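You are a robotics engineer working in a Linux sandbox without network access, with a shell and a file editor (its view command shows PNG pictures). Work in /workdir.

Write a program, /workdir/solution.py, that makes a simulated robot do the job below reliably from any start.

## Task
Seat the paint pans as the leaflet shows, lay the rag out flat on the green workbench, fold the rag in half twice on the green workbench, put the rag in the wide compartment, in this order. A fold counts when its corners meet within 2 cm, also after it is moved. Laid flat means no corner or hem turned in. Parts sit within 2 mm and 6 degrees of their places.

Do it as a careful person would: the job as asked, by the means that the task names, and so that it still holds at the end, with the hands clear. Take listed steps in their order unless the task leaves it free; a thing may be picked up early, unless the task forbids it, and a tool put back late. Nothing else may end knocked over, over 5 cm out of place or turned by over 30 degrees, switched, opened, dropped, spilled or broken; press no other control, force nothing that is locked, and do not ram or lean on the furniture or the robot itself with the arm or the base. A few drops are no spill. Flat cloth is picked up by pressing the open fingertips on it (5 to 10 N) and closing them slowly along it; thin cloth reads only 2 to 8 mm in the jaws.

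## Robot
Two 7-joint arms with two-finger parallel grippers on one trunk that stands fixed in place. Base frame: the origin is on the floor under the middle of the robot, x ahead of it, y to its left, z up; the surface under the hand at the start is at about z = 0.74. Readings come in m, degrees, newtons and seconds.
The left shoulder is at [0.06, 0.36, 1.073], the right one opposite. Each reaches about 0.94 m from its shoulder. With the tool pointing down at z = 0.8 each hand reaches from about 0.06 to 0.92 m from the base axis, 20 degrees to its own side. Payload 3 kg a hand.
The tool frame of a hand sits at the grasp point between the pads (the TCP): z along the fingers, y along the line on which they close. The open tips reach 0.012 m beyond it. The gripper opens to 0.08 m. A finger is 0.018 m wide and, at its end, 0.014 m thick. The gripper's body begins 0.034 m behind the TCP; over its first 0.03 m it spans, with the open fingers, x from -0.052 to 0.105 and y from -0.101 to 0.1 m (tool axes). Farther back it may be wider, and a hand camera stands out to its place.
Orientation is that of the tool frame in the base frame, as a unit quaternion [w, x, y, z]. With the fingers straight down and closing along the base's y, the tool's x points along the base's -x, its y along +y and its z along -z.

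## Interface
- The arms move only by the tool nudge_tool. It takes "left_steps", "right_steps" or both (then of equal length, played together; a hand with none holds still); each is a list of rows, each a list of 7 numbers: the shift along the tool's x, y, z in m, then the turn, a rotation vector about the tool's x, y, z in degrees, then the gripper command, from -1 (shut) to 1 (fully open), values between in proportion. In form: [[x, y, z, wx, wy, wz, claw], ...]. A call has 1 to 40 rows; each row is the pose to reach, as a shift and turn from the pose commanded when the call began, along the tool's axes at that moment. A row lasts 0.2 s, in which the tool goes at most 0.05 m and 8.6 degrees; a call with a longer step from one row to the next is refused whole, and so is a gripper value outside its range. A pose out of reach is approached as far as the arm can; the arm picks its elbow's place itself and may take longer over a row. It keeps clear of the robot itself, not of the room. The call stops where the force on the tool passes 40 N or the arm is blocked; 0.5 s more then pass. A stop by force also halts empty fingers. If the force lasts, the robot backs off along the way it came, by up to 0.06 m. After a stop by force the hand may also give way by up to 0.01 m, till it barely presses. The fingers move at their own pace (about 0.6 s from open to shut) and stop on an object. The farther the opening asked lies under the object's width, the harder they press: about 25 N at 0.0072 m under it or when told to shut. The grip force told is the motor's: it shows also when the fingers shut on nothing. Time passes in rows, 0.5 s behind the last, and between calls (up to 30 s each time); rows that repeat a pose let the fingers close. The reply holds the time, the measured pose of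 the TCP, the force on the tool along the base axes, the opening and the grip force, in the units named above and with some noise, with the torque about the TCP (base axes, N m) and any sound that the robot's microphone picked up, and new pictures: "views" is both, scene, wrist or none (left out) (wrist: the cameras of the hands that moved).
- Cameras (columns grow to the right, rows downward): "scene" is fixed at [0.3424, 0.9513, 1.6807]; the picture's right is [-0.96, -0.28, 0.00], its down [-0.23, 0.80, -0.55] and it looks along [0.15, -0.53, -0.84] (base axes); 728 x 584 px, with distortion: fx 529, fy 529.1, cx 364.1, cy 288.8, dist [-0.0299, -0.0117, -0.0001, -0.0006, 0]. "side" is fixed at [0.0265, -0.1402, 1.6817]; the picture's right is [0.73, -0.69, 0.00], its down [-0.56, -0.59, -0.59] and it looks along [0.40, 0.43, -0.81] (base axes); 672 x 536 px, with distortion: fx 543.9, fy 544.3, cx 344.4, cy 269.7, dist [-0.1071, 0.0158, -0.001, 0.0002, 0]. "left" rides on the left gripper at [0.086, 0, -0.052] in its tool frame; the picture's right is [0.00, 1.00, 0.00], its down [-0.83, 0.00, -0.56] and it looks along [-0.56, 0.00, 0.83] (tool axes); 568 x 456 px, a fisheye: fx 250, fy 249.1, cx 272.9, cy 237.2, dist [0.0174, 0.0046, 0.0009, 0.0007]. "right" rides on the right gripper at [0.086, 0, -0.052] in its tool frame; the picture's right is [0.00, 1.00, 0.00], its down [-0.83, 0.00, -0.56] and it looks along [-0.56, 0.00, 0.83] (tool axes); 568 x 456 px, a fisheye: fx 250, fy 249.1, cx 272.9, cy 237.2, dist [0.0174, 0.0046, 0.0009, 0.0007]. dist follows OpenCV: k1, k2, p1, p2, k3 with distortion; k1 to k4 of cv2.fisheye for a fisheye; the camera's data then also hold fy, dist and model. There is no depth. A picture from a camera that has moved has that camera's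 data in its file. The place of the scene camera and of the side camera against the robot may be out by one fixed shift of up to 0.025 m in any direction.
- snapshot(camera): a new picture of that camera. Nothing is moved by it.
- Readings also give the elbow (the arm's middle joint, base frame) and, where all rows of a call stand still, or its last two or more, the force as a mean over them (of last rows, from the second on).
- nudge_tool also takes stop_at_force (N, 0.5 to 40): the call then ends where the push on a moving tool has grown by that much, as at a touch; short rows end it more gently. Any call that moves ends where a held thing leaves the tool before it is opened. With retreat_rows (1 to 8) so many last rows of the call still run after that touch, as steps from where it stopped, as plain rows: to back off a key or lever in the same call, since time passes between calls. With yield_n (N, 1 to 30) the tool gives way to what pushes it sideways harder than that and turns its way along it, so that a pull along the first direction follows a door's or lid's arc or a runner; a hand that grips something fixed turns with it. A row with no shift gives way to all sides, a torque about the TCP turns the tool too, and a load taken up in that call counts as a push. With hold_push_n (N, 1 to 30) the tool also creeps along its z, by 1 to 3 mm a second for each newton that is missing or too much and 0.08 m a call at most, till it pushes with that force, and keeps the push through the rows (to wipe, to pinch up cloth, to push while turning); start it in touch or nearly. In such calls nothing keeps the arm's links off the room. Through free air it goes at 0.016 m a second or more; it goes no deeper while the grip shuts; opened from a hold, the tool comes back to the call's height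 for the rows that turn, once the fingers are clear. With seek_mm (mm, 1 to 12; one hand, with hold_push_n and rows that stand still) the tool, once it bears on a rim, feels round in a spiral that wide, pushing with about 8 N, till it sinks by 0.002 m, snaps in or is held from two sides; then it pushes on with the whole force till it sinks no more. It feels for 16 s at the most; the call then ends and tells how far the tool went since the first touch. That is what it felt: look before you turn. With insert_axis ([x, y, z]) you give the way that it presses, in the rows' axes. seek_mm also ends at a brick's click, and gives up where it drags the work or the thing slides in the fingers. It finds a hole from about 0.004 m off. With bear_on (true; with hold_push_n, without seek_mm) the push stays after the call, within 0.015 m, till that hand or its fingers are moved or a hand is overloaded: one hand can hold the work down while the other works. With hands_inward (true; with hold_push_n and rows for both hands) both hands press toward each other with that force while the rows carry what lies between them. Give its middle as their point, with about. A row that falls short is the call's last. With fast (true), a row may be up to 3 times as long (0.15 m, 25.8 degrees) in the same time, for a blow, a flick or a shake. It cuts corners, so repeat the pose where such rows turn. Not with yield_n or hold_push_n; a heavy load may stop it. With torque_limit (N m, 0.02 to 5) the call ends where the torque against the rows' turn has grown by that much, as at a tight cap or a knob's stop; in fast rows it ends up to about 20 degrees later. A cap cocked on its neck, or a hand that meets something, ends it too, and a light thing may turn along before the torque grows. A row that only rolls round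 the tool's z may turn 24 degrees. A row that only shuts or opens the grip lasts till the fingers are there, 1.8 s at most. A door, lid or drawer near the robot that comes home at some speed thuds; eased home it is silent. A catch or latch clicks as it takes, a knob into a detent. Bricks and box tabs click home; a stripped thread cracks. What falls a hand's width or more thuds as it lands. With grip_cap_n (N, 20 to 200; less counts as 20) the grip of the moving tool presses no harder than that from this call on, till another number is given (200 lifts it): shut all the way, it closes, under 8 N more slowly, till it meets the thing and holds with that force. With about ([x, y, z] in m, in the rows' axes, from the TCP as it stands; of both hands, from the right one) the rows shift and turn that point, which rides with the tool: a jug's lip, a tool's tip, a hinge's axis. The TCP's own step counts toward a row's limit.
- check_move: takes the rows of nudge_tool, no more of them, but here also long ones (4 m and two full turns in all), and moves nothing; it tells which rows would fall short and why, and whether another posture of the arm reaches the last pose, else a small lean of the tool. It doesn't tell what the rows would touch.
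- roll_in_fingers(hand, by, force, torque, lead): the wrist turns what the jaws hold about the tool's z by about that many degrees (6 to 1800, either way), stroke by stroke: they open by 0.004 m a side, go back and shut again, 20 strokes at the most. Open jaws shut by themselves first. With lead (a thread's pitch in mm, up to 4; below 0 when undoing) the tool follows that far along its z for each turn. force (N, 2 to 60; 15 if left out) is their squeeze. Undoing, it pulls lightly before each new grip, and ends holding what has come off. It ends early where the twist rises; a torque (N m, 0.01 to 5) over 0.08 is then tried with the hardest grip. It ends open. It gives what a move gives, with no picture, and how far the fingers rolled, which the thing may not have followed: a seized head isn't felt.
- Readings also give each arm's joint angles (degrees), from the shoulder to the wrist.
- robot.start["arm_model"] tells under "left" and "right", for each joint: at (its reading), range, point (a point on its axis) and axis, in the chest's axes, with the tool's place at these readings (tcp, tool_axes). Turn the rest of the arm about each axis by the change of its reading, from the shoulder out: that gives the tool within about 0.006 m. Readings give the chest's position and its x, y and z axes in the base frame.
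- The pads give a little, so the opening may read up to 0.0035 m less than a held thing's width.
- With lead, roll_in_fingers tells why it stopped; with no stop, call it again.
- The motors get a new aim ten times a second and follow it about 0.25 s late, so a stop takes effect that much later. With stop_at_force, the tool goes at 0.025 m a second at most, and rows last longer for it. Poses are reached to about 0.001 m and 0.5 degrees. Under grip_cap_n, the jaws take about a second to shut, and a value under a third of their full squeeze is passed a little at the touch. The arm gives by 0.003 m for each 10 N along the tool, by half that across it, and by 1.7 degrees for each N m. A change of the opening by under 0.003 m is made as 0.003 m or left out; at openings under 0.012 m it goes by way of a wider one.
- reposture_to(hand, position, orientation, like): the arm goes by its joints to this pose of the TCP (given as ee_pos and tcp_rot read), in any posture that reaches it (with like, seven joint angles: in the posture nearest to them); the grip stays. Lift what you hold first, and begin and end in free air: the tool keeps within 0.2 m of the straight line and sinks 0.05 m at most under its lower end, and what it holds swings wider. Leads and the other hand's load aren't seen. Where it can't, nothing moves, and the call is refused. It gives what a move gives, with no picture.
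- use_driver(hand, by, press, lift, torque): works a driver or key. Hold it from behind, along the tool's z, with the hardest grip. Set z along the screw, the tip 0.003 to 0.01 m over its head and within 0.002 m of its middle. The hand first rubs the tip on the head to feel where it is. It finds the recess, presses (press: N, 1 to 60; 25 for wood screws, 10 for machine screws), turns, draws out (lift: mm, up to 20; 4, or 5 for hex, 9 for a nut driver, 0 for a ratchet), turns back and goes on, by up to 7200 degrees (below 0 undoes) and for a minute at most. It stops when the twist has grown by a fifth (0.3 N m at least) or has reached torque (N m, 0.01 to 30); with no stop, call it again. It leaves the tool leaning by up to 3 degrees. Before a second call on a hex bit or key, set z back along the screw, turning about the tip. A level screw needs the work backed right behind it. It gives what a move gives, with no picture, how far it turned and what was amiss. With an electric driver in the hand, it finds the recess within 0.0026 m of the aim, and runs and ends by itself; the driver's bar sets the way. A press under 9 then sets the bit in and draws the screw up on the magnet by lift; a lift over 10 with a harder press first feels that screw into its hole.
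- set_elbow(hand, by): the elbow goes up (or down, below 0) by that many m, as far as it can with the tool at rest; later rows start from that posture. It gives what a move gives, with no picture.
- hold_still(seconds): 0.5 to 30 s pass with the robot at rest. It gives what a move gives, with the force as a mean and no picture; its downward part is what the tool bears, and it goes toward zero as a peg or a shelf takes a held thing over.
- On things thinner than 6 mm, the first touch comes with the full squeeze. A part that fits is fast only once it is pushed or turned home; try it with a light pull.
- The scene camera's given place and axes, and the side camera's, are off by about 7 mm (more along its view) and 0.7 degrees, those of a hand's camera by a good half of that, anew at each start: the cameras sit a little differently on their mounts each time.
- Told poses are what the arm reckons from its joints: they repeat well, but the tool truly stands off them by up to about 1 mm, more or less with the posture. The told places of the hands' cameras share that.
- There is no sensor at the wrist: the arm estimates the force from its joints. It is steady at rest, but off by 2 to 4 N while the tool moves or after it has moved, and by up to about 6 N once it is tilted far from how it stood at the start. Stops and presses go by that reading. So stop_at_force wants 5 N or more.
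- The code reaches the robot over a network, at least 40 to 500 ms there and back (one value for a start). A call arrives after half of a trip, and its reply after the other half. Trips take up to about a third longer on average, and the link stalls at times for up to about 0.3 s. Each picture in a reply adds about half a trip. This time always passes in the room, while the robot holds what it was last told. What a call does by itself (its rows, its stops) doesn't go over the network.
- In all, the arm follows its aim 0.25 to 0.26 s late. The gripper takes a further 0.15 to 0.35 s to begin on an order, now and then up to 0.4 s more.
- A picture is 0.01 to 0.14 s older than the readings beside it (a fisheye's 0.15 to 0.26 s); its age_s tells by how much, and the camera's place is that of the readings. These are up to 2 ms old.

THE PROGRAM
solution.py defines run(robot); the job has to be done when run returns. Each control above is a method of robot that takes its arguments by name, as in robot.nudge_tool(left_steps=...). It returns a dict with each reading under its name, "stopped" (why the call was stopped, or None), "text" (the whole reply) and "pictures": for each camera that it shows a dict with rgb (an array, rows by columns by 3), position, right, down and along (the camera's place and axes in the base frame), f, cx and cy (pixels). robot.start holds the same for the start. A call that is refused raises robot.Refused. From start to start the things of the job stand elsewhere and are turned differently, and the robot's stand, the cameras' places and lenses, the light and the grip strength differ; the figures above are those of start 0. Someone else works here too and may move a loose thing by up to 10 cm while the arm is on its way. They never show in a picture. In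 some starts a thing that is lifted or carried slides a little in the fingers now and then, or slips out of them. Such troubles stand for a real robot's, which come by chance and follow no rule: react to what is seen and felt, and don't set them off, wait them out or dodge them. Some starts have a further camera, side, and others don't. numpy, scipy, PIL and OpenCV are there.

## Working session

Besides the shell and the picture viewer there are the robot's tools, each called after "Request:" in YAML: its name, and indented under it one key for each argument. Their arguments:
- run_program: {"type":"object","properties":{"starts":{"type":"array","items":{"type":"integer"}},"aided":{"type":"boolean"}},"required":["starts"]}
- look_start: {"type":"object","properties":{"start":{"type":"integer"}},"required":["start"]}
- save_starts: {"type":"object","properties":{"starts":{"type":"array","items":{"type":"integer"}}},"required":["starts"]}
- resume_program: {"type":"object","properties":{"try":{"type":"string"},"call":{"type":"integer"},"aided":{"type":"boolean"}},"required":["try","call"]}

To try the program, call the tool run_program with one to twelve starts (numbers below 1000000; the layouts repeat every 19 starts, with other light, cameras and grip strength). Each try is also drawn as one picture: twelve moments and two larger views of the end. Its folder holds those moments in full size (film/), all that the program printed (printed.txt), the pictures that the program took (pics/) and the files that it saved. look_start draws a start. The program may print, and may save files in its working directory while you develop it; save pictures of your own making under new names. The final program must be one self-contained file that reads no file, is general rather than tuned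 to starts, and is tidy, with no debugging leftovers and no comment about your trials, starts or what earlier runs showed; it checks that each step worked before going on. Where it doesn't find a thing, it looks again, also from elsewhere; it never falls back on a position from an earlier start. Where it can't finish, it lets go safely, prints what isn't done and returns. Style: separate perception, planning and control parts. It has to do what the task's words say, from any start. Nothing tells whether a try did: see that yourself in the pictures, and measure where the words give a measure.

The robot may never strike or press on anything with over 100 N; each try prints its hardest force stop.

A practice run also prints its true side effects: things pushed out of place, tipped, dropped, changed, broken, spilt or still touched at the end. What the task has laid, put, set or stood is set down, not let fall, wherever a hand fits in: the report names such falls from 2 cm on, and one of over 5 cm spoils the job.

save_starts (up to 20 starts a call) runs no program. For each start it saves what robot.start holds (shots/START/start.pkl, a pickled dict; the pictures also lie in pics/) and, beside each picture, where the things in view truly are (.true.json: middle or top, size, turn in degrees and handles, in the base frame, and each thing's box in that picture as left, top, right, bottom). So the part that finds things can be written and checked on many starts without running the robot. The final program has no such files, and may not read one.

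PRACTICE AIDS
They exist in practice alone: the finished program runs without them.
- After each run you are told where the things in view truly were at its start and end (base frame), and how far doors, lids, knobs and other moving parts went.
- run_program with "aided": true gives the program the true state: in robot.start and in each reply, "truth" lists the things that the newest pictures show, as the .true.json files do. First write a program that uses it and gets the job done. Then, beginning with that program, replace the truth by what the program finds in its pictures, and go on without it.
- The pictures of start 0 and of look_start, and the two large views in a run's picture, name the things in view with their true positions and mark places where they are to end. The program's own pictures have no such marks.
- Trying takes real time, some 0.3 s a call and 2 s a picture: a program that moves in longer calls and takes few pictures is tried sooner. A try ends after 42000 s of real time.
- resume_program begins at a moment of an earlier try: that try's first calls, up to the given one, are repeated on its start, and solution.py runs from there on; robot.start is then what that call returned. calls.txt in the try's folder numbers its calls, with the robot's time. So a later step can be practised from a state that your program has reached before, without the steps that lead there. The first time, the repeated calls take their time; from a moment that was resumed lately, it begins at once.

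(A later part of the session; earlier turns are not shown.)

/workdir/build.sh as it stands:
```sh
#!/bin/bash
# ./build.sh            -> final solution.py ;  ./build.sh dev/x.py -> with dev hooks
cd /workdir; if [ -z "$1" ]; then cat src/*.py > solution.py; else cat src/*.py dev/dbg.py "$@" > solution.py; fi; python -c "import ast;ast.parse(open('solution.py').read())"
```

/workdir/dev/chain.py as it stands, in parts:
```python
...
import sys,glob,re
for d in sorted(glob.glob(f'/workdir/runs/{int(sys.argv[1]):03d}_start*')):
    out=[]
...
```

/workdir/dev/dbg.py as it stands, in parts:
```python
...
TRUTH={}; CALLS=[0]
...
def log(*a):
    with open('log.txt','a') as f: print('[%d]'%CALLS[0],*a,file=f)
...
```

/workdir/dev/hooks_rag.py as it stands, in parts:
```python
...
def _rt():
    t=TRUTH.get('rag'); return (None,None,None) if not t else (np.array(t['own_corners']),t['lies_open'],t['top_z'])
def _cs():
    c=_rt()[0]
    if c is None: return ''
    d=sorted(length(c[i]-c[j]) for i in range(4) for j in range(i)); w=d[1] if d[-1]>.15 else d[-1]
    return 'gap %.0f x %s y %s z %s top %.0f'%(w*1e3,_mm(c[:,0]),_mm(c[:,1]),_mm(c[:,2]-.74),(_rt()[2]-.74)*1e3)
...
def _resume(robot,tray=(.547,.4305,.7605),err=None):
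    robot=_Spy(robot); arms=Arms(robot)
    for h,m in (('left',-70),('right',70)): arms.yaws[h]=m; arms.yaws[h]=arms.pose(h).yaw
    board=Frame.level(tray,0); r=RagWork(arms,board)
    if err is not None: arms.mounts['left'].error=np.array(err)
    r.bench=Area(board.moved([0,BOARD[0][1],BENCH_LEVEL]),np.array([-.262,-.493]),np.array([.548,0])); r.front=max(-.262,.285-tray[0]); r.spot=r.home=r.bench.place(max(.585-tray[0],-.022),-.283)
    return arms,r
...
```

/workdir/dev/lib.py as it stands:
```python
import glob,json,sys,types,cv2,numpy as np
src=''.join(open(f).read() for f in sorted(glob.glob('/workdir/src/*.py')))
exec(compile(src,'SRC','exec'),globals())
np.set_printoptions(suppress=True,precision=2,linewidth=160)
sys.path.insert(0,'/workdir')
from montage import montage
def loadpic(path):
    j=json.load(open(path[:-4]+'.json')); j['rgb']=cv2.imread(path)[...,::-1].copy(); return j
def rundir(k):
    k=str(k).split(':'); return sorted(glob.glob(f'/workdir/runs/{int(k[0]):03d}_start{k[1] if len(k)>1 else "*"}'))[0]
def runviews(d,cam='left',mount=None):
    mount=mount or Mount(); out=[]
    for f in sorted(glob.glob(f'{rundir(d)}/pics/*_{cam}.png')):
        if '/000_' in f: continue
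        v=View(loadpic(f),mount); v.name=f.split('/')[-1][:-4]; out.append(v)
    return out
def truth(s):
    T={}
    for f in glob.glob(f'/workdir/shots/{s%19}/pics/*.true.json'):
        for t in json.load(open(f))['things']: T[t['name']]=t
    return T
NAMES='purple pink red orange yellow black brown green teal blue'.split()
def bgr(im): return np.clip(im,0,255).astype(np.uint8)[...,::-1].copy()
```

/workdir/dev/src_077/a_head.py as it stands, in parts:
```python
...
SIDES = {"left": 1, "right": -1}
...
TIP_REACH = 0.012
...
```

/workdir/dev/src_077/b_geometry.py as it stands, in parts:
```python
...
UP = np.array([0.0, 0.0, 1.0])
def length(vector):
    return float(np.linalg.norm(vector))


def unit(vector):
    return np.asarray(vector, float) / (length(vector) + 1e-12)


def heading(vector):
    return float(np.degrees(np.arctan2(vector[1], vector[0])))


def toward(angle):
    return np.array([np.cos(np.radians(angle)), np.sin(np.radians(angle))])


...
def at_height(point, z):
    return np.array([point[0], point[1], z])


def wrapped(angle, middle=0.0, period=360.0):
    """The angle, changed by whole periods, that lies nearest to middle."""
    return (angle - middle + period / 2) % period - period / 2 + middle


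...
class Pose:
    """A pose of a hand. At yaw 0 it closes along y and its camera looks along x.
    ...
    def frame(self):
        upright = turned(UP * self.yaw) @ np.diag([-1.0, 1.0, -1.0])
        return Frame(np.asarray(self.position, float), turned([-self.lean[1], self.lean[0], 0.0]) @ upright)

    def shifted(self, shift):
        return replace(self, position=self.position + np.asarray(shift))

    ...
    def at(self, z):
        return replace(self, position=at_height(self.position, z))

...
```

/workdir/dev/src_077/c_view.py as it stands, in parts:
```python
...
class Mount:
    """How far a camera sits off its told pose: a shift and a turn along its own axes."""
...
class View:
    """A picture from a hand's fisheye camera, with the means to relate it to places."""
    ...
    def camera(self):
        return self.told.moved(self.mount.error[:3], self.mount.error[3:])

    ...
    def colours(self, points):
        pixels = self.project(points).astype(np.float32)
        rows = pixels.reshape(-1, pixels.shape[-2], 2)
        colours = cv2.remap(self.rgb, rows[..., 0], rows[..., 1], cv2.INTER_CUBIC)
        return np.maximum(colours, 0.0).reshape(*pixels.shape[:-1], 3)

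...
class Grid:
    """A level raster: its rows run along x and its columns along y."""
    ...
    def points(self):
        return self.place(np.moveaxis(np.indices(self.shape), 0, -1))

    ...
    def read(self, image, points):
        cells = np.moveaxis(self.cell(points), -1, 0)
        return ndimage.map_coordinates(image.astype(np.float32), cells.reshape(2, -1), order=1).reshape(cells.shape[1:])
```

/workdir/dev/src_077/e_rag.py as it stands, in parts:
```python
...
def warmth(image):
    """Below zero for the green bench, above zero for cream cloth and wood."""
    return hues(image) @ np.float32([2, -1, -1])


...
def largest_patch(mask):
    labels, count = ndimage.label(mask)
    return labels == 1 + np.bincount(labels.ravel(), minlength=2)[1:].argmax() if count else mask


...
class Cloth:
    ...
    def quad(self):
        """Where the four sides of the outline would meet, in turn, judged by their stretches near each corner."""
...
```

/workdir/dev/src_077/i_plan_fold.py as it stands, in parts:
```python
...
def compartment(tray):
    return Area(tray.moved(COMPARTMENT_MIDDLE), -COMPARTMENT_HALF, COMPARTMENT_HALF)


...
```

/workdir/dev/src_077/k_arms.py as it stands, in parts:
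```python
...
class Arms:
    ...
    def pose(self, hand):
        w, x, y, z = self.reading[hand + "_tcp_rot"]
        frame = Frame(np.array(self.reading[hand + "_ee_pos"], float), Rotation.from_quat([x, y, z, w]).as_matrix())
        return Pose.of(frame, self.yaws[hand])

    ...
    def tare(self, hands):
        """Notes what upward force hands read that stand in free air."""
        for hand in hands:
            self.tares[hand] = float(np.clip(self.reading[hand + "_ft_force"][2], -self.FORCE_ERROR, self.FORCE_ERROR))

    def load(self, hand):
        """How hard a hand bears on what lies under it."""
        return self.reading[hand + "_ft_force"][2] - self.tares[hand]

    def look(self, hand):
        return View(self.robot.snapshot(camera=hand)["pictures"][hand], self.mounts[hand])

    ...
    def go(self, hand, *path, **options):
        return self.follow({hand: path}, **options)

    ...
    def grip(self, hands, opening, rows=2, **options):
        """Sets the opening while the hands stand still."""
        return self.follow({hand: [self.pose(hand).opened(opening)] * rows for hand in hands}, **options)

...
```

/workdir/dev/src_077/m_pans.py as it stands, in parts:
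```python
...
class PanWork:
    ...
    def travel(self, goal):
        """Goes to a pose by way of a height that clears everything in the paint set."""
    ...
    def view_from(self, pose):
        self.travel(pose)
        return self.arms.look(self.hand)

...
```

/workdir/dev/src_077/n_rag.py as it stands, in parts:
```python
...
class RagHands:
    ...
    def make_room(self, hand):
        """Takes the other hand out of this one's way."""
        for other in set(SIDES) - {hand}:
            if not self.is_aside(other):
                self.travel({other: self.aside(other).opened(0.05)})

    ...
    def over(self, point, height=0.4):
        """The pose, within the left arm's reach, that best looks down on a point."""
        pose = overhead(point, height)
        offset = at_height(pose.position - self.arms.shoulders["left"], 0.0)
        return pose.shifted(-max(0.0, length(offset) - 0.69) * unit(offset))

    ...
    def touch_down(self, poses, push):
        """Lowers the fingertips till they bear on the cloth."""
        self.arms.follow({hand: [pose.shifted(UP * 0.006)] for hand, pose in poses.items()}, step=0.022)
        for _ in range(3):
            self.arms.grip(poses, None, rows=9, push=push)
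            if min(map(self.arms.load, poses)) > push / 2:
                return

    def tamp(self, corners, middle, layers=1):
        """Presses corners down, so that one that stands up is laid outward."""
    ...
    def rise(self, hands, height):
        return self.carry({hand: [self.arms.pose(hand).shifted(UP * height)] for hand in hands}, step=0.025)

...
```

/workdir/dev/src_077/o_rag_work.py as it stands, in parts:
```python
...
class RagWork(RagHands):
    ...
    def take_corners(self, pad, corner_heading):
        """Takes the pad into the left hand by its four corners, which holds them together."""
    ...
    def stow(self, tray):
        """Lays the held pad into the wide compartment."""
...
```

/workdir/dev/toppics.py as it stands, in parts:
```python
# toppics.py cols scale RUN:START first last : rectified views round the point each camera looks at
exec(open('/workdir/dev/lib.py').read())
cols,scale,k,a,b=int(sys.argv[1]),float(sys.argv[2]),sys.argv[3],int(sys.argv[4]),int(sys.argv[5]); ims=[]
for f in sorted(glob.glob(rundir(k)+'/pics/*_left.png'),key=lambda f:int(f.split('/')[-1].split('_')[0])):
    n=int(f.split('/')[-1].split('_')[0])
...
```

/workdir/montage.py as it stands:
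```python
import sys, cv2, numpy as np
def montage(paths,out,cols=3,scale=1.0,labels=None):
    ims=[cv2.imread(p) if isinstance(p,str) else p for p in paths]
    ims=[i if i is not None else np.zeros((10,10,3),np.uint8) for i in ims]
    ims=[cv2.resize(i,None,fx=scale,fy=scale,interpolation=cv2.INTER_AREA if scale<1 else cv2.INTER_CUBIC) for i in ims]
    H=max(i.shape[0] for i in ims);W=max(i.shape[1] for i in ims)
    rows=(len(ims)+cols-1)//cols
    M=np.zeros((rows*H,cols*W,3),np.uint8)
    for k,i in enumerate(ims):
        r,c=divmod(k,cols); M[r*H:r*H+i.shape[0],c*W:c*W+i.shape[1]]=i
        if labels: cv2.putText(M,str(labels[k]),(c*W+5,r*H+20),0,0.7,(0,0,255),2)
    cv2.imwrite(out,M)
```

View /workdir/v/a.png

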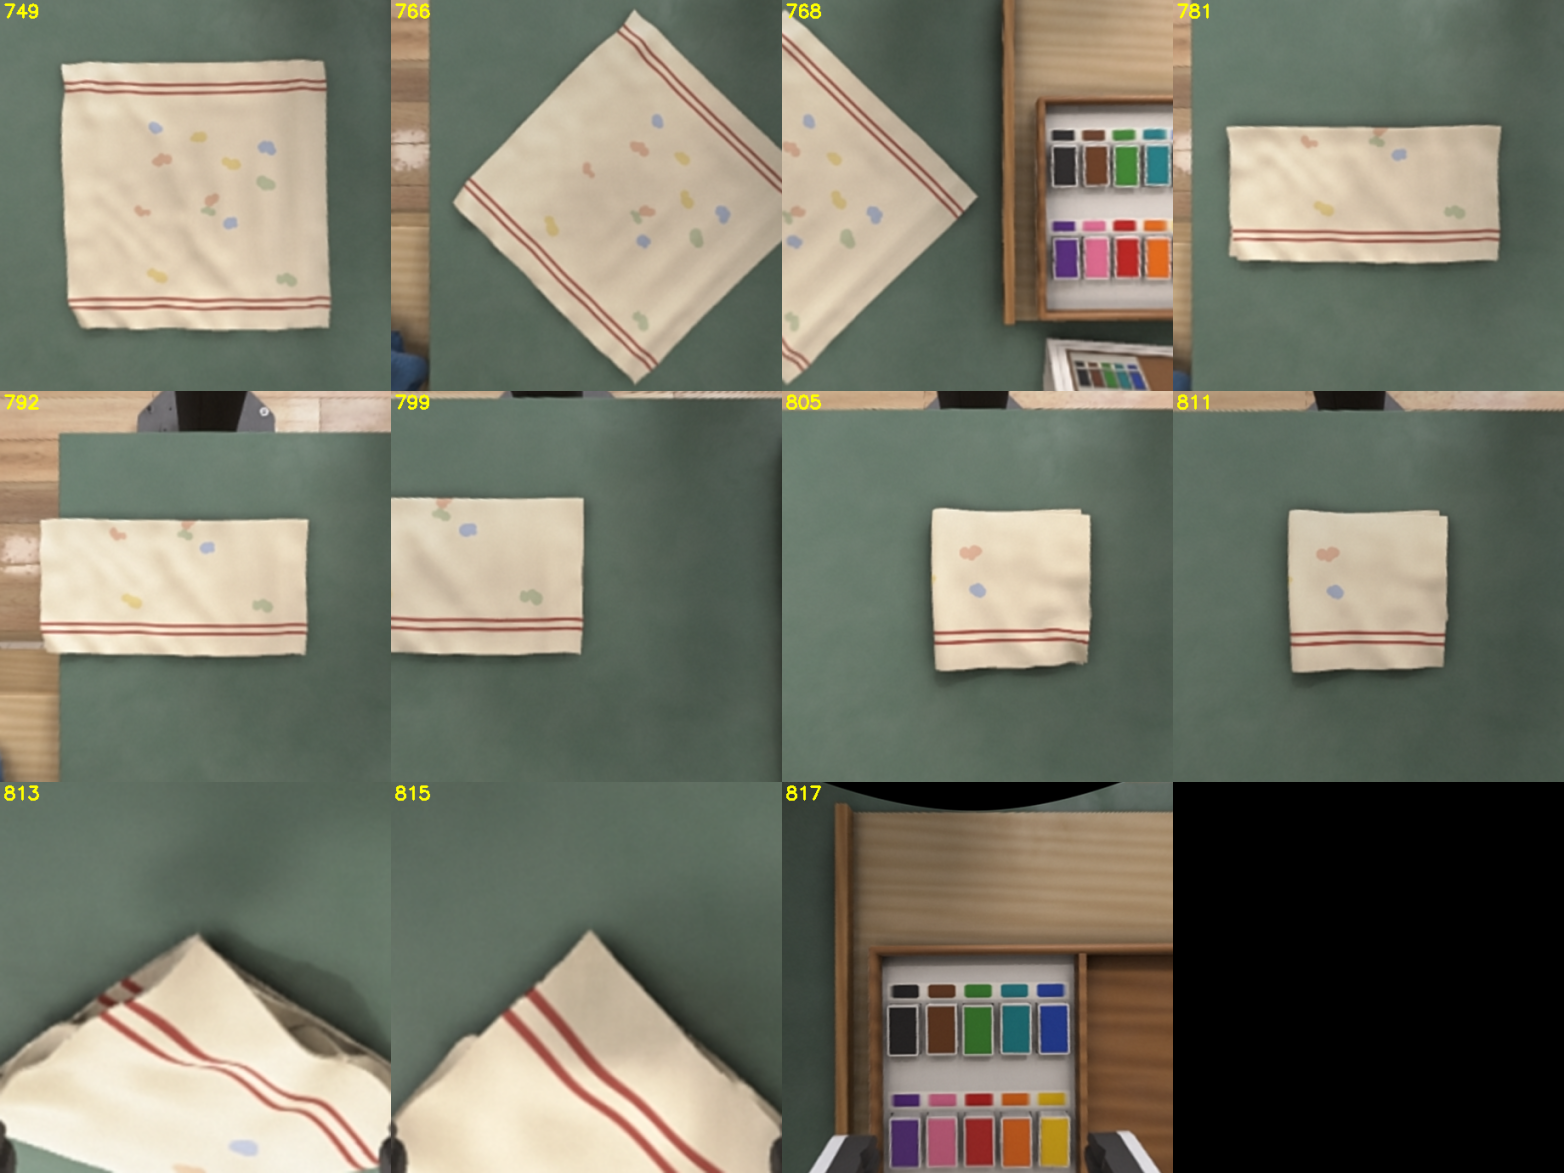

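```bash
cd /workdir
awk '$1>=724' runs/077_start106/calls.txt | grep snapshot | tr '\n' ' '; cat > dev/feel.py <<'E'
def _feel(r,spot,yaw,floor,hand='left',push=7):
    arms=r.arms; pose=Pose(at_height(spot,floor+TIP_REACH+.011),yaw,opening=0.0)
    now=arms.pose(hand)
    if length(now.position-pose.position)>.11: r.make_room(hand); r.travel({hand:pose.shifted(UP*.03)})
    else: arms.go(hand,now.at(pose.position[2]+.02),pose.shifted(UP*.02),rest=2)
    arms.tare([hand]); r.touch_down({hand:pose},push); z=arms.pose(hand).position[2]; f=arms.load(hand)
    arms.grip([hand],None,rows=4,push=push); z2=arms.pose(hand).position[2]
    return (z-floor-TIP_REACH)*1e3,(z2-floor-TIP_REACH)*1e3,f,arms.load(hand)
def _profile(r,floor,insets=(15,70,8,22,30,40,55,15,70)):
    T=_rt()[0]; m=np.array(TRUTH['rag']['middle'])[:2]; tip=T[np.linalg.norm(T[:,:2]-m,axis=1).argmax(),:2]; d=unit(m-tip)
    yaw=wrapped(heading(d),-45,180)
    for k in insets: log('  feel',k,np.round(_feel(r,tip+d*k/1e3,yaw,floor),1))
    r.rise(['left'],.07)
E
cat > /tmp/run.py <<'E'
def run(robot):
    arms,r=_resume(robot,(.547,.432,.7605))
    r.spot=np.array([.47,-.03,.74])
    pad=r.look(4,.3); h=45
    r.tamp([max(pad.quad(), key=lambda corner: corner @ toward(h))], pad.middle, 4)
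    log('tamp z',[(k,(arms.pose(k).position[2]-.752)*1e3) for k in SIDES])
    pad=r.look(4,.3)
    _profile(r,.74)
    pad=r.look(4,.3)
    r.take_corners(pad,h)
    try: r.stow(r.board)
    except Setback: pass
    _profile(r,.755)
    r.view_from(r.over(compartment(r.board).frame.origin,.3)); log(_cs())
E
./build.sh dev/hooks_rag.py dev/feel.py /tmp/run.py && echo ok
```

```text
729 1607.2 s snapshot 736 1622.0 s snapshot 742 1640.6 s snapshot 747 1650.4 s snapshot 749 1656.1 s snapshot 751 1659.3 s snapshot 753 1664.6 s snapshot 762 1690.0 s snapshot 774 1728.6 s snapshot 776 1732.0 s snapshot 778 1735.2 s snapshot ok
```

```bash
cd /workdir && python -c "
import json; print(json.load(open('runs/077_start106/pics/805_left.json'))['position'])" && sed -i 's/r.spot=np.array(\[.47,-.03,.74\])/r.spot=np.array([.49,.03,.74])/' /tmp/run.py && ./build.sh dev/hooks_rag.py dev/feel.py /tmp/run.py
```

```text
[0.4657, 0.0112, 1.0377]
```

Request:
resume_program:
  try: "077_start106"
  call: 742
  aided: true

```text
start 106: the program crashed; ended at 1652 s after 7 calls; force stops 0; side effects: none; picture: runs/078_start106/film.png
truly, at the start (base frame, m): yellow paint pan middle [0.416, 0.613, 0.756], turned -150.0 degrees; orange paint pan middle [0.329, 0.762, 0.756], turned 90.0 degrees; red paint pan middle [0.408, 0.466, 0.756], turned 0.0 degrees; pink paint pan middle [0.345, 0.384, 0.756], turned 2.0 degrees; purple paint pan middle [0.345, 0.712, 0.756], turned -3.0 degrees; blue paint pan middle [0.408, 0.384, 0.756], turned 3.0 degrees; teal paint pan middle [0.4, 0.536, 0.756], turned 23.0 degrees; green paint pan middle [0.345, 0.466, 0.756], turned -1.0 degrees; brown paint pan middle [0.311, 0.554, 0.754], turned 61.0 degrees;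 black paint pan middle [0.356, 0.628, 0.756], turned -94.0 degrees; rag middle [0.589, 0.05, 0.765], its own corners [[0.624, 0.074, 0.741], [0.547, 0.141, 0.748], [0.611, 0.038, 0.792], [0.593, -0.097, 0.741]], 24% lying open; green workbench top [0.707, 0.518, 0.74], turned 90.0 degrees; wide compartment top [0.577, 0.641, 0.755], turned 90.0 degrees; paint board middle [0.515, 0.548, 0.75], turned -90.0 degrees; sketch box middle [0.577, 0.548, 0.761], turned -90.0 degrees
truly, at the end (base frame, m): yellow paint pan middle [0.633, 0.501, 0.762], turned 89.0 degrees; orange paint pan middle [0.634, 0.467, 0.762], turned 90.0 degrees; red paint pan middle [0.633, 0.433, 0.762], turned -90.0 degrees; pink paint pan middle [0.634, 0.399, 0.762], turned -90.0 degrees; purple paint pan middle [0.634, 0.366, 0.762], turned -90.0 degrees; blue paint pan middle [0.531, 0.501, 0.762], turned -89.0 degrees; teal paint pan middle [0.531, 0.467, 0.762], turned -90.0 degrees; green paint pan middle [0.532, 0.432, 0.762], turned -90.0 degrees; brown paint pan middle [0.532, 0.399, 0.762], turned -89.0 degrees; black paint pan middle [0.532, 0.364, 0.762], turned -90.0 degrees; rag middle [0.469, 0.043, 0.745], its own corners [[0.544, 0.117, 0.742], [0.531, 0.103, 0.745], [0.544, 0.118, 0.745], [0.54, 0.116, 0.741]], 25% lying open; green workbench top [0.707, 0.518, 0.74], turned 90.0 degrees; wide compartment top [0.577, 0.644, 0.755], turned 90.0 degrees; blue t-shirt middle [0.765, -0.329, 0.735], its own corners (two of the hem, then the upper outer ends) [[0.77, -0.248, 0.702], [0.788, -0.324, 0.701], [0.667, -0.345, 0.701], [0.838, -0.268, 0.703]], the middle of its top edge [0.712, -0.421, 0.702], 17% lying open
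Traceback (most recent call last):
  File "solution.py", line 2565, in run
    _profile(r,.74)
    ~~~~~~~~^^^^^^^
  File "solution.py", line 2554, in _profile
    T=_rt()[0]; m=np.array(TRUTH['rag']['middle'])[:2]; tip=T[np.linalg.norm(T[:,:2]-m,axis=1).argmax(),:2]; d=unit(m-tip)
                           ~~~~~~~~~~~~^^^^^^^^^^
KeyError: 'middle'
```

```bash
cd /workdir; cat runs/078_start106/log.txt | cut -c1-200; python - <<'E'
import json,glob
for t in json.load(open(sorted(glob.glob('/workdir/shots/0/pics/*scene.true.json'))[0]))['things']:
    if t['name']=='rag': print(t)
E
```

```text
[2] look 0 L4 size 0.25 [152 158 160 151]  gap 20 x [544 531 539 540] y [116 102 118 115] z [ 3  7 11  1] top 25 t 1642
[2]   tamp
[5] tamp z [('left', np.float64(4.8000000000000265)), ('right', np.float64(270.2))]
[7] look 1 L4 size 0.25 [158 161 150 157]  gap 20 x [544 531 544 540] y [117 103 118 116] z [2 5 5 1] top 25 t 1652
{'name': 'rag', 'centre': [0.475, 0.019, 0.766], 'corners': [[0.458, -0.1, 0.767], [0.481, -0.091, 0.748], [0.529, 0.08, 0.78], [0.443, 0.127, 0.742]], 'top_z': 0.803, 'own_corners': [[0.517, 0.039, 0.741], [0.443, 0.127, 0.742], [0.529, 0.08, 0.78], [0.473, -0.075, 0.741]], 'lies_open': 0.19, 'box': [385, 141, 439, 216]}
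```

```bash
cd /workdir && sed -i "s/\['middle'\]/['centre']/" dev/feel.py && ./build.sh dev/hooks_rag.py dev/feel.py /tmp/run.py && echo ok
```

```text
ok
```

Request:
resume_program:
  try: "077_start106"
  call: 742
  aided: true

```text
start 106: the program ran to its end; ended at 1847 s after 111 calls; force stops 0; side effects: none; picture: runs/079_start106/film.png
truly, at the start (base frame, m): yellow paint pan middle [0.416, 0.613, 0.756], turned -150.0 degrees; orange paint pan middle [0.329, 0.762, 0.756], turned 90.0 degrees; red paint pan middle [0.408, 0.466, 0.756], turned 0.0 degrees; pink paint pan middle [0.345, 0.384, 0.756], turned 2.0 degrees; purple paint pan middle [0.345, 0.712, 0.756], turned -3.0 degrees; blue paint pan middle [0.408, 0.384, 0.756], turned 3.0 degrees; teal paint pan middle [0.4, 0.536, 0.756], turned 23.0 degrees; green paint pan middle [0.345, 0.466, 0.756], turned -1.0 degrees; brown paint pan middle [0.311, 0.554, 0.754], turned 61.0 degrees; black paint pan middle [0.356, 0.628, 0.756], turned -94.0 degrees; rag middle [0.589, 0.05, 0.765], its own corners [[0.624, 0.074, 0.741], [0.547, 0.141, 0.748], [0.611, 0.038, 0.792], [0.593, -0.097, 0.741]], 24% lying open; green workbench top [0.707, 0.518, 0.74], turned 90.0 degrees; wide compartment top [0.577, 0.641, 0.755], turned 90.0 degrees; paint board middle [0.515, 0.548, 0.75], turned -90.0 degrees; sketch box middle [0.577, 0.548, 0.761], turned -90.0 degrees
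truly, at the end (base frame, m): yellow paint pan middle [0.634, 0.501, 0.762], turned 89.0 degrees; orange paint pan middle [0.634, 0.467, 0.762], turned 90.0 degrees; red paint pan middle [0.634, 0.433, 0.762], turned -90.0 degrees; pink paint pan middle [0.634, 0.399, 0.762], turned -90.0 degrees; purple paint pan middle [0.634, 0.366, 0.762], turned -90.0 degrees; blue paint pan middle [0.531, 0.501, 0.762], turned -89.0 degrees; teal paint pan middle [0.531, 0.467, 0.762], turned -90.0 degrees; green paint pan middle [0.532, 0.432, 0.762], turned -90.0 degrees; brown paint pan middle [0.532, 0.399, 0.762], turned -89.0 degrees; black paint pan middle [0.533, 0.364, 0.762], turned -90.0 degrees; rag middle [0.584, 0.65, 0.76], its own corners [[0.503, 0.717, 0.757], [0.52, 0.704, 0.76], [0.502, 0.716, 0.76], [0.505, 0.717, 0.756]], 26% lying open; green workbench top [0.707, 0.518, 0.74], turned 90.0 degrees; wide compartment top [0.577, 0.644, 0.755], turned 90.0 degrees; paint leaflet middle [0.843, 0.553, 0.873], turned -94.0 degrees; sketch box middle [0.577, 0.55, 0.761], turned -90.0 degrees; paint board middle [0.515, 0.548, 0.75], turned -90.0 degrees
```

```bash
cd /workdir; cat runs/079_start106/log.txt | cut -c1-200
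```

```text
[2] look 0 L4 size 0.25 [152 158 160 151]  gap 20 x [544 531 539 540] y [116 102 118 115] z [ 3  7 11  1] top 25 t 1642
[2]   tamp
[5] tamp z [('left', np.float64(4.6000000000000485)), ('right', np.float64(270.2))]
[7] look 1 L4 size 0.25 [157 159 161 150]  gap 20 x [544 531 544 540] y [117 103 118 116] z [2 5 5 1] top 25 t 1652
[11]   feel 15 [4.3 4.4 7.3 5.6]
[15]   feel 70 [3.1 3.1 6.1 6.8]
[19]   feel 8 [3.4 3.6 7.6 6.3]
[23]   feel 22 [4.9 4.9 6.7 6.8]
[27]   feel 30 [6.1 5.  3.8 7.1]
[31]   feel 40 [4.7 4.7 7.5 6.9]
[35]   feel 55 [4.2 4.1 5.5 7.7]
[39]   feel 15 [4.1 4.1 6.9 6.7]
[43]   feel 70 [3.3 3.3 7.  6.8]
[44]   LOST [0.0]
[46] look 2 L4 size 0.25 [158 159 162 150]  gap 21 x [545 531 545 541] y [116 103 118 115] z [3 5 7 1] top 26 t 1717
[47]   slide [468  44] [ 410 -120] -135
[55] look 3 L4 size 0.24 [159 133 137 159] cut gap 20 x [410 409 410 412] y [-226 -208 -228 -223] z [-4  4  5 -5] top 25 t 1741
[60]   take True left [ 411 -194] yaw 0.3 lean 35 w 5.3
[67] == stowed 4 L4 size 0.25 [143 151 156 159]  gap 23 x [503 520 504 504] y [717 703 715 717] z [17 22 22 16] top 41 
[75]   feel 15 [4.  4.2 8.3 6.9]
[79]   feel 70 [3.  2.8 3.7 7. ]
[83]   feel 8 [3.5 3.3 4.8 8.5]
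[87]   feel 22 [6.  5.  4.6 6.8]
[91]   feel 30 [4.9 4.9 6.  6.3]
[95]   feel 40 [5.  5.  6.5 6.6]
[100]   feel 55 [3.7 3.7 6.6 8.8]
[104]   feel 15 [4.1 4.  6.5 8.4]
[108]   feel 70 [2.8 2.9 7.1 6.9]
[109]   LOST [0.0]
[111] gap 22 x [503 520 502 505] y [717 704 716 717] z [17 20 20 16] top 41
```

```bash
cd /workdir
cat > dev/rounds.py <<'E'
# rounds.py RUN:START ... : per round: strip, pad before/after tamp, slanted close-up, stowed close-up
exec(open('/workdir/dev/lib.py').read())
rows=[]
for k in sys.argv[1:]:
    fs=sorted(glob.glob(rundir(k)+'/pics/*_left.png'),key=lambda f:int(f.split('/')[-1].split('_')[0]))[40:]
    V=[View(loadpic(f),Mount()) for f in fs]; H=[v.camera.origin[2]-.74 for v in V]; N=[int(f.split('/')[-1].split('_')[0]) for f in fs]
    def top(i,half=.11):
        v=V[i]; g=Grid(v.camera.origin,.2,.744,.002); m=largest_patch(warmth(v.colours(g.points()))>.05) if 0 else None
        im=bgr(v.colours(Grid(v.camera.origin,half,.744,half/110).points())); return cv2.resize(im,(220,220))
    def close(i): return cv2.resize(cv2.imread(fs[i])[170:330,200:360],(220,220),interpolation=cv2.INTER_CUBIC)
    for i in range(3,len(V)):
        if abs(H[i]-.3)<.02 and abs(H[i-1]-.33)<.012 and V[i].camera.origin[1]<.3:
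            j=i
            while j+1<len(V) and abs(H[j+1]-.3)<.02 and V[j+1].camera.origin[1]<.3: j+=1
            r=[top(i-2,.19),top(i,.13),top(j,.13)]
            has=j+1<len(V) and H[j+1]<.2
            r.append(close(j+1) if has else np.zeros((220,220,3),np.uint8))
            st=[q for q in range(j+3,min(j+12,len(V))) if H[q]<.2 and V[q].camera.origin[1]>.4] if has and j+3<len(V) and V[j+3].camera.origin[1]>.3 else []
            r.append(close(st[0]) if st else np.zeros((220,220,3),np.uint8))
            im=np.ascontiguousarray(np.hstack(r)); cv2.putText(im,f'{k} {N[i]}',(4,16),0,.55,(0,255,255),2); rows.append(im)
montage(rows,'v/a.png',2,.85)
E
python dev/rounds.py 77:100 77:101 77:105 77:107 77:110 77:111
```

```text
(no output)
```

View /workdir/v/a.png

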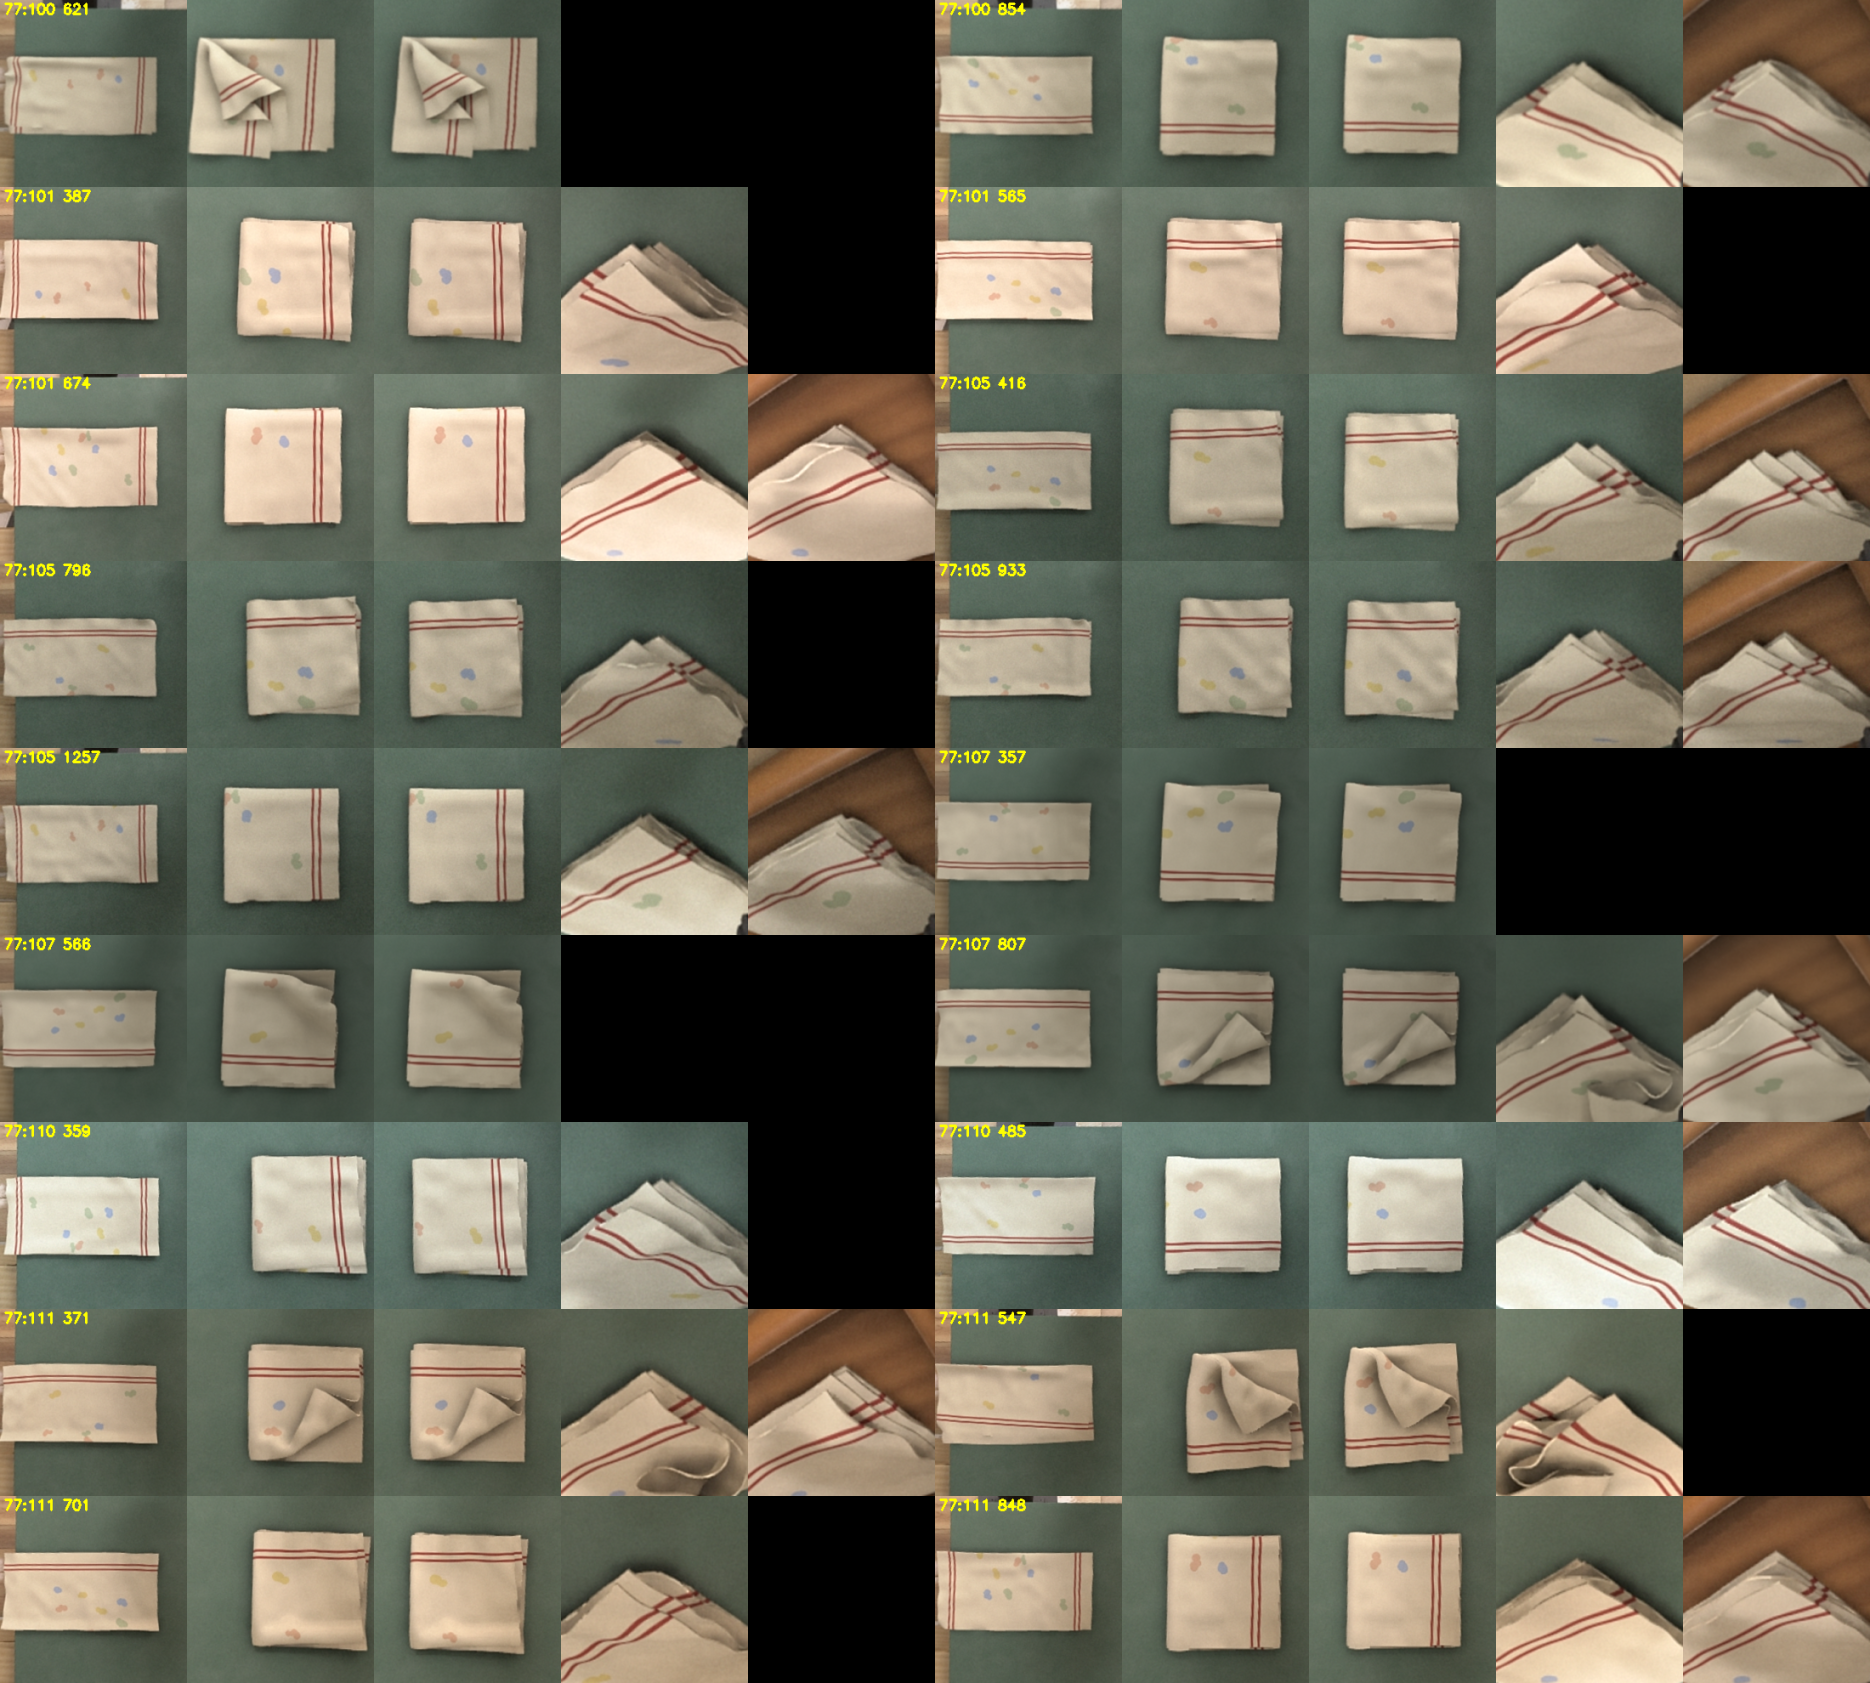

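```bash
cd /workdir
cat > dev/finals.py <<'E'
exec(open('/workdir/dev/lib.py').read())
ims=[]
for d in sorted(glob.glob(f'/workdir/runs/{int(sys.argv[1]):03d}_start*')):
    fs=sorted(glob.glob(d+'/pics/*_left.png'),key=lambda f:int(f.split('/')[-1].split('_')[0]))
    V=[View(loadpic(f),Mount()) for f in fs[-5:]]; v=[v for v in V if v.camera.origin[2]>1.0][-1]
    im=np.ascontiguousarray(bgr(v.colours(Grid(v.camera.origin,.135,.76,.0008).points()))); cv2.putText(im,d.split('start')[-1],(4,20),0,.7,(0,255,255),2); ims.append(im)
montage(ims,'v/a.png',4,1.0)
E
python dev/finals.py 77
```

```text
(no output)
```

View /workdir/v/a.png

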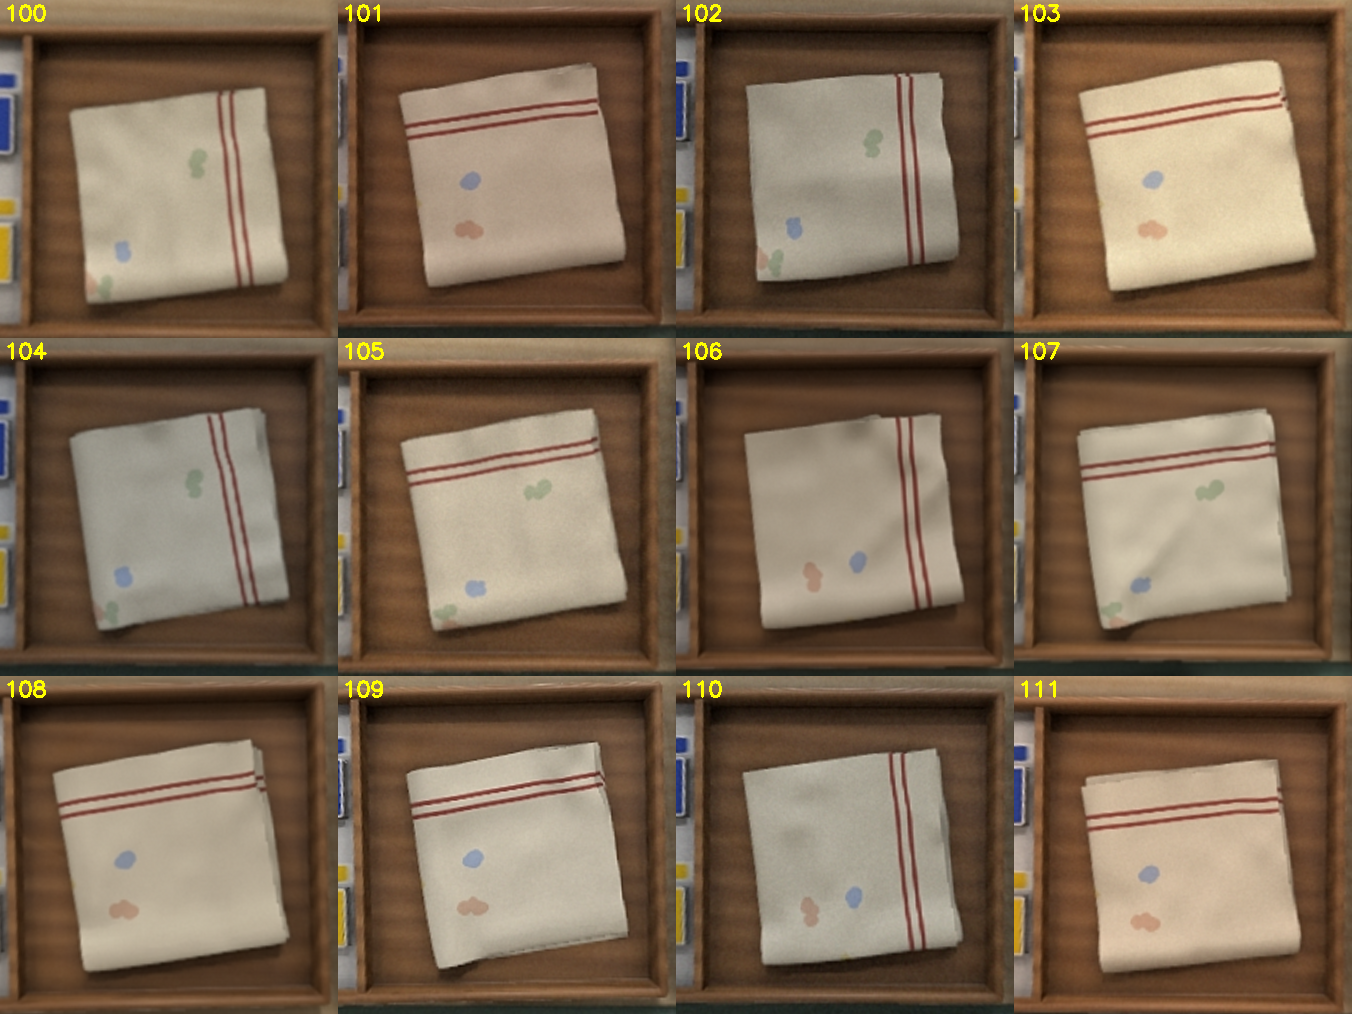

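```bash
cd /workdir && for f in runs/059_start*/log.txt runs/070_start*/log.txt runs/075*/log.txt; do grep -A1 "pinch True" $f | grep " L2 " | sed -E "s/.*size ([0-9.]+) (\[[^]]*\]) +(cut )?gap ([0-9]+) .* z (\[[^]]*\]) top ([0-9]+).*/\4 size \1 \2 z \5 top \6/"; done | sort -n | tail -22; echo; for f in runs/059_start*/log.txt runs/070_start*/log.txt; do grep -A1 "pinch True" $f | grep " L2 " | sed -E "s/.*gap ([0-9]+) .*/\1/"; done | sort -n | tr '\n' ' '
```

```text
4 size 0.50 [155 314 155 316] z [1 1 3 1] top 13
5 size 0.50 [156 320 153 316] z [3 1 2 3] top 15
5 size 0.51 [317 157 318 157] z [1 2 5 3] top 14
6 size 0.51 [155 318 158 318] z [5 3 1 2] top 15
6 size 0.51 [158 315 158 316] z [1 1 3 2] top 14
6 size 0.51 [315 160 316 159] z [1 1 2 3] top 15
7 size 0.50 [311 154 313 158] z [8 1 2 2] top 17
8 size 0.50 [157 312 155 317] z [2 1 2 2] top 15
8 size 0.51 [154 317 158 318] z [6 9 5 1] top 14
8 size 0.51 [155 320 156 316] z [1 3 7 1] top 16
8 size 0.51 [157 316 160 315] z [2 5 1 1] top 13
8 size 0.51 [158 317 157 318] z [1 1 6 2] top 13
9 size 0.51 [157 316 158 315] z [3 3 1 2] top 14
9 size 0.51 [313 156 316 156] z [1 1 6 9] top 14
9 size 0.51 [317 156 316 157] z [1 6 8 6] top 16
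10 size 0.50 [157 313 160 316] z [ 2 10  1  1] top 14
11 size 0.51 [157 316 160 318] z [4 1 1 1] top 15
13 size 0.50 [157 317 156 314] z [ 1 12  2  1] top 17
17 size 0.51 [314 158 314 159] z [ 1  1  1 16] top 16
21 size 0.50 [158 312 155 317] z [ 1 20  4  1] top 20

4 5 5 6 6 6 7 8 8 8 8 8 9 9 9 10 11 13 17 21 
```

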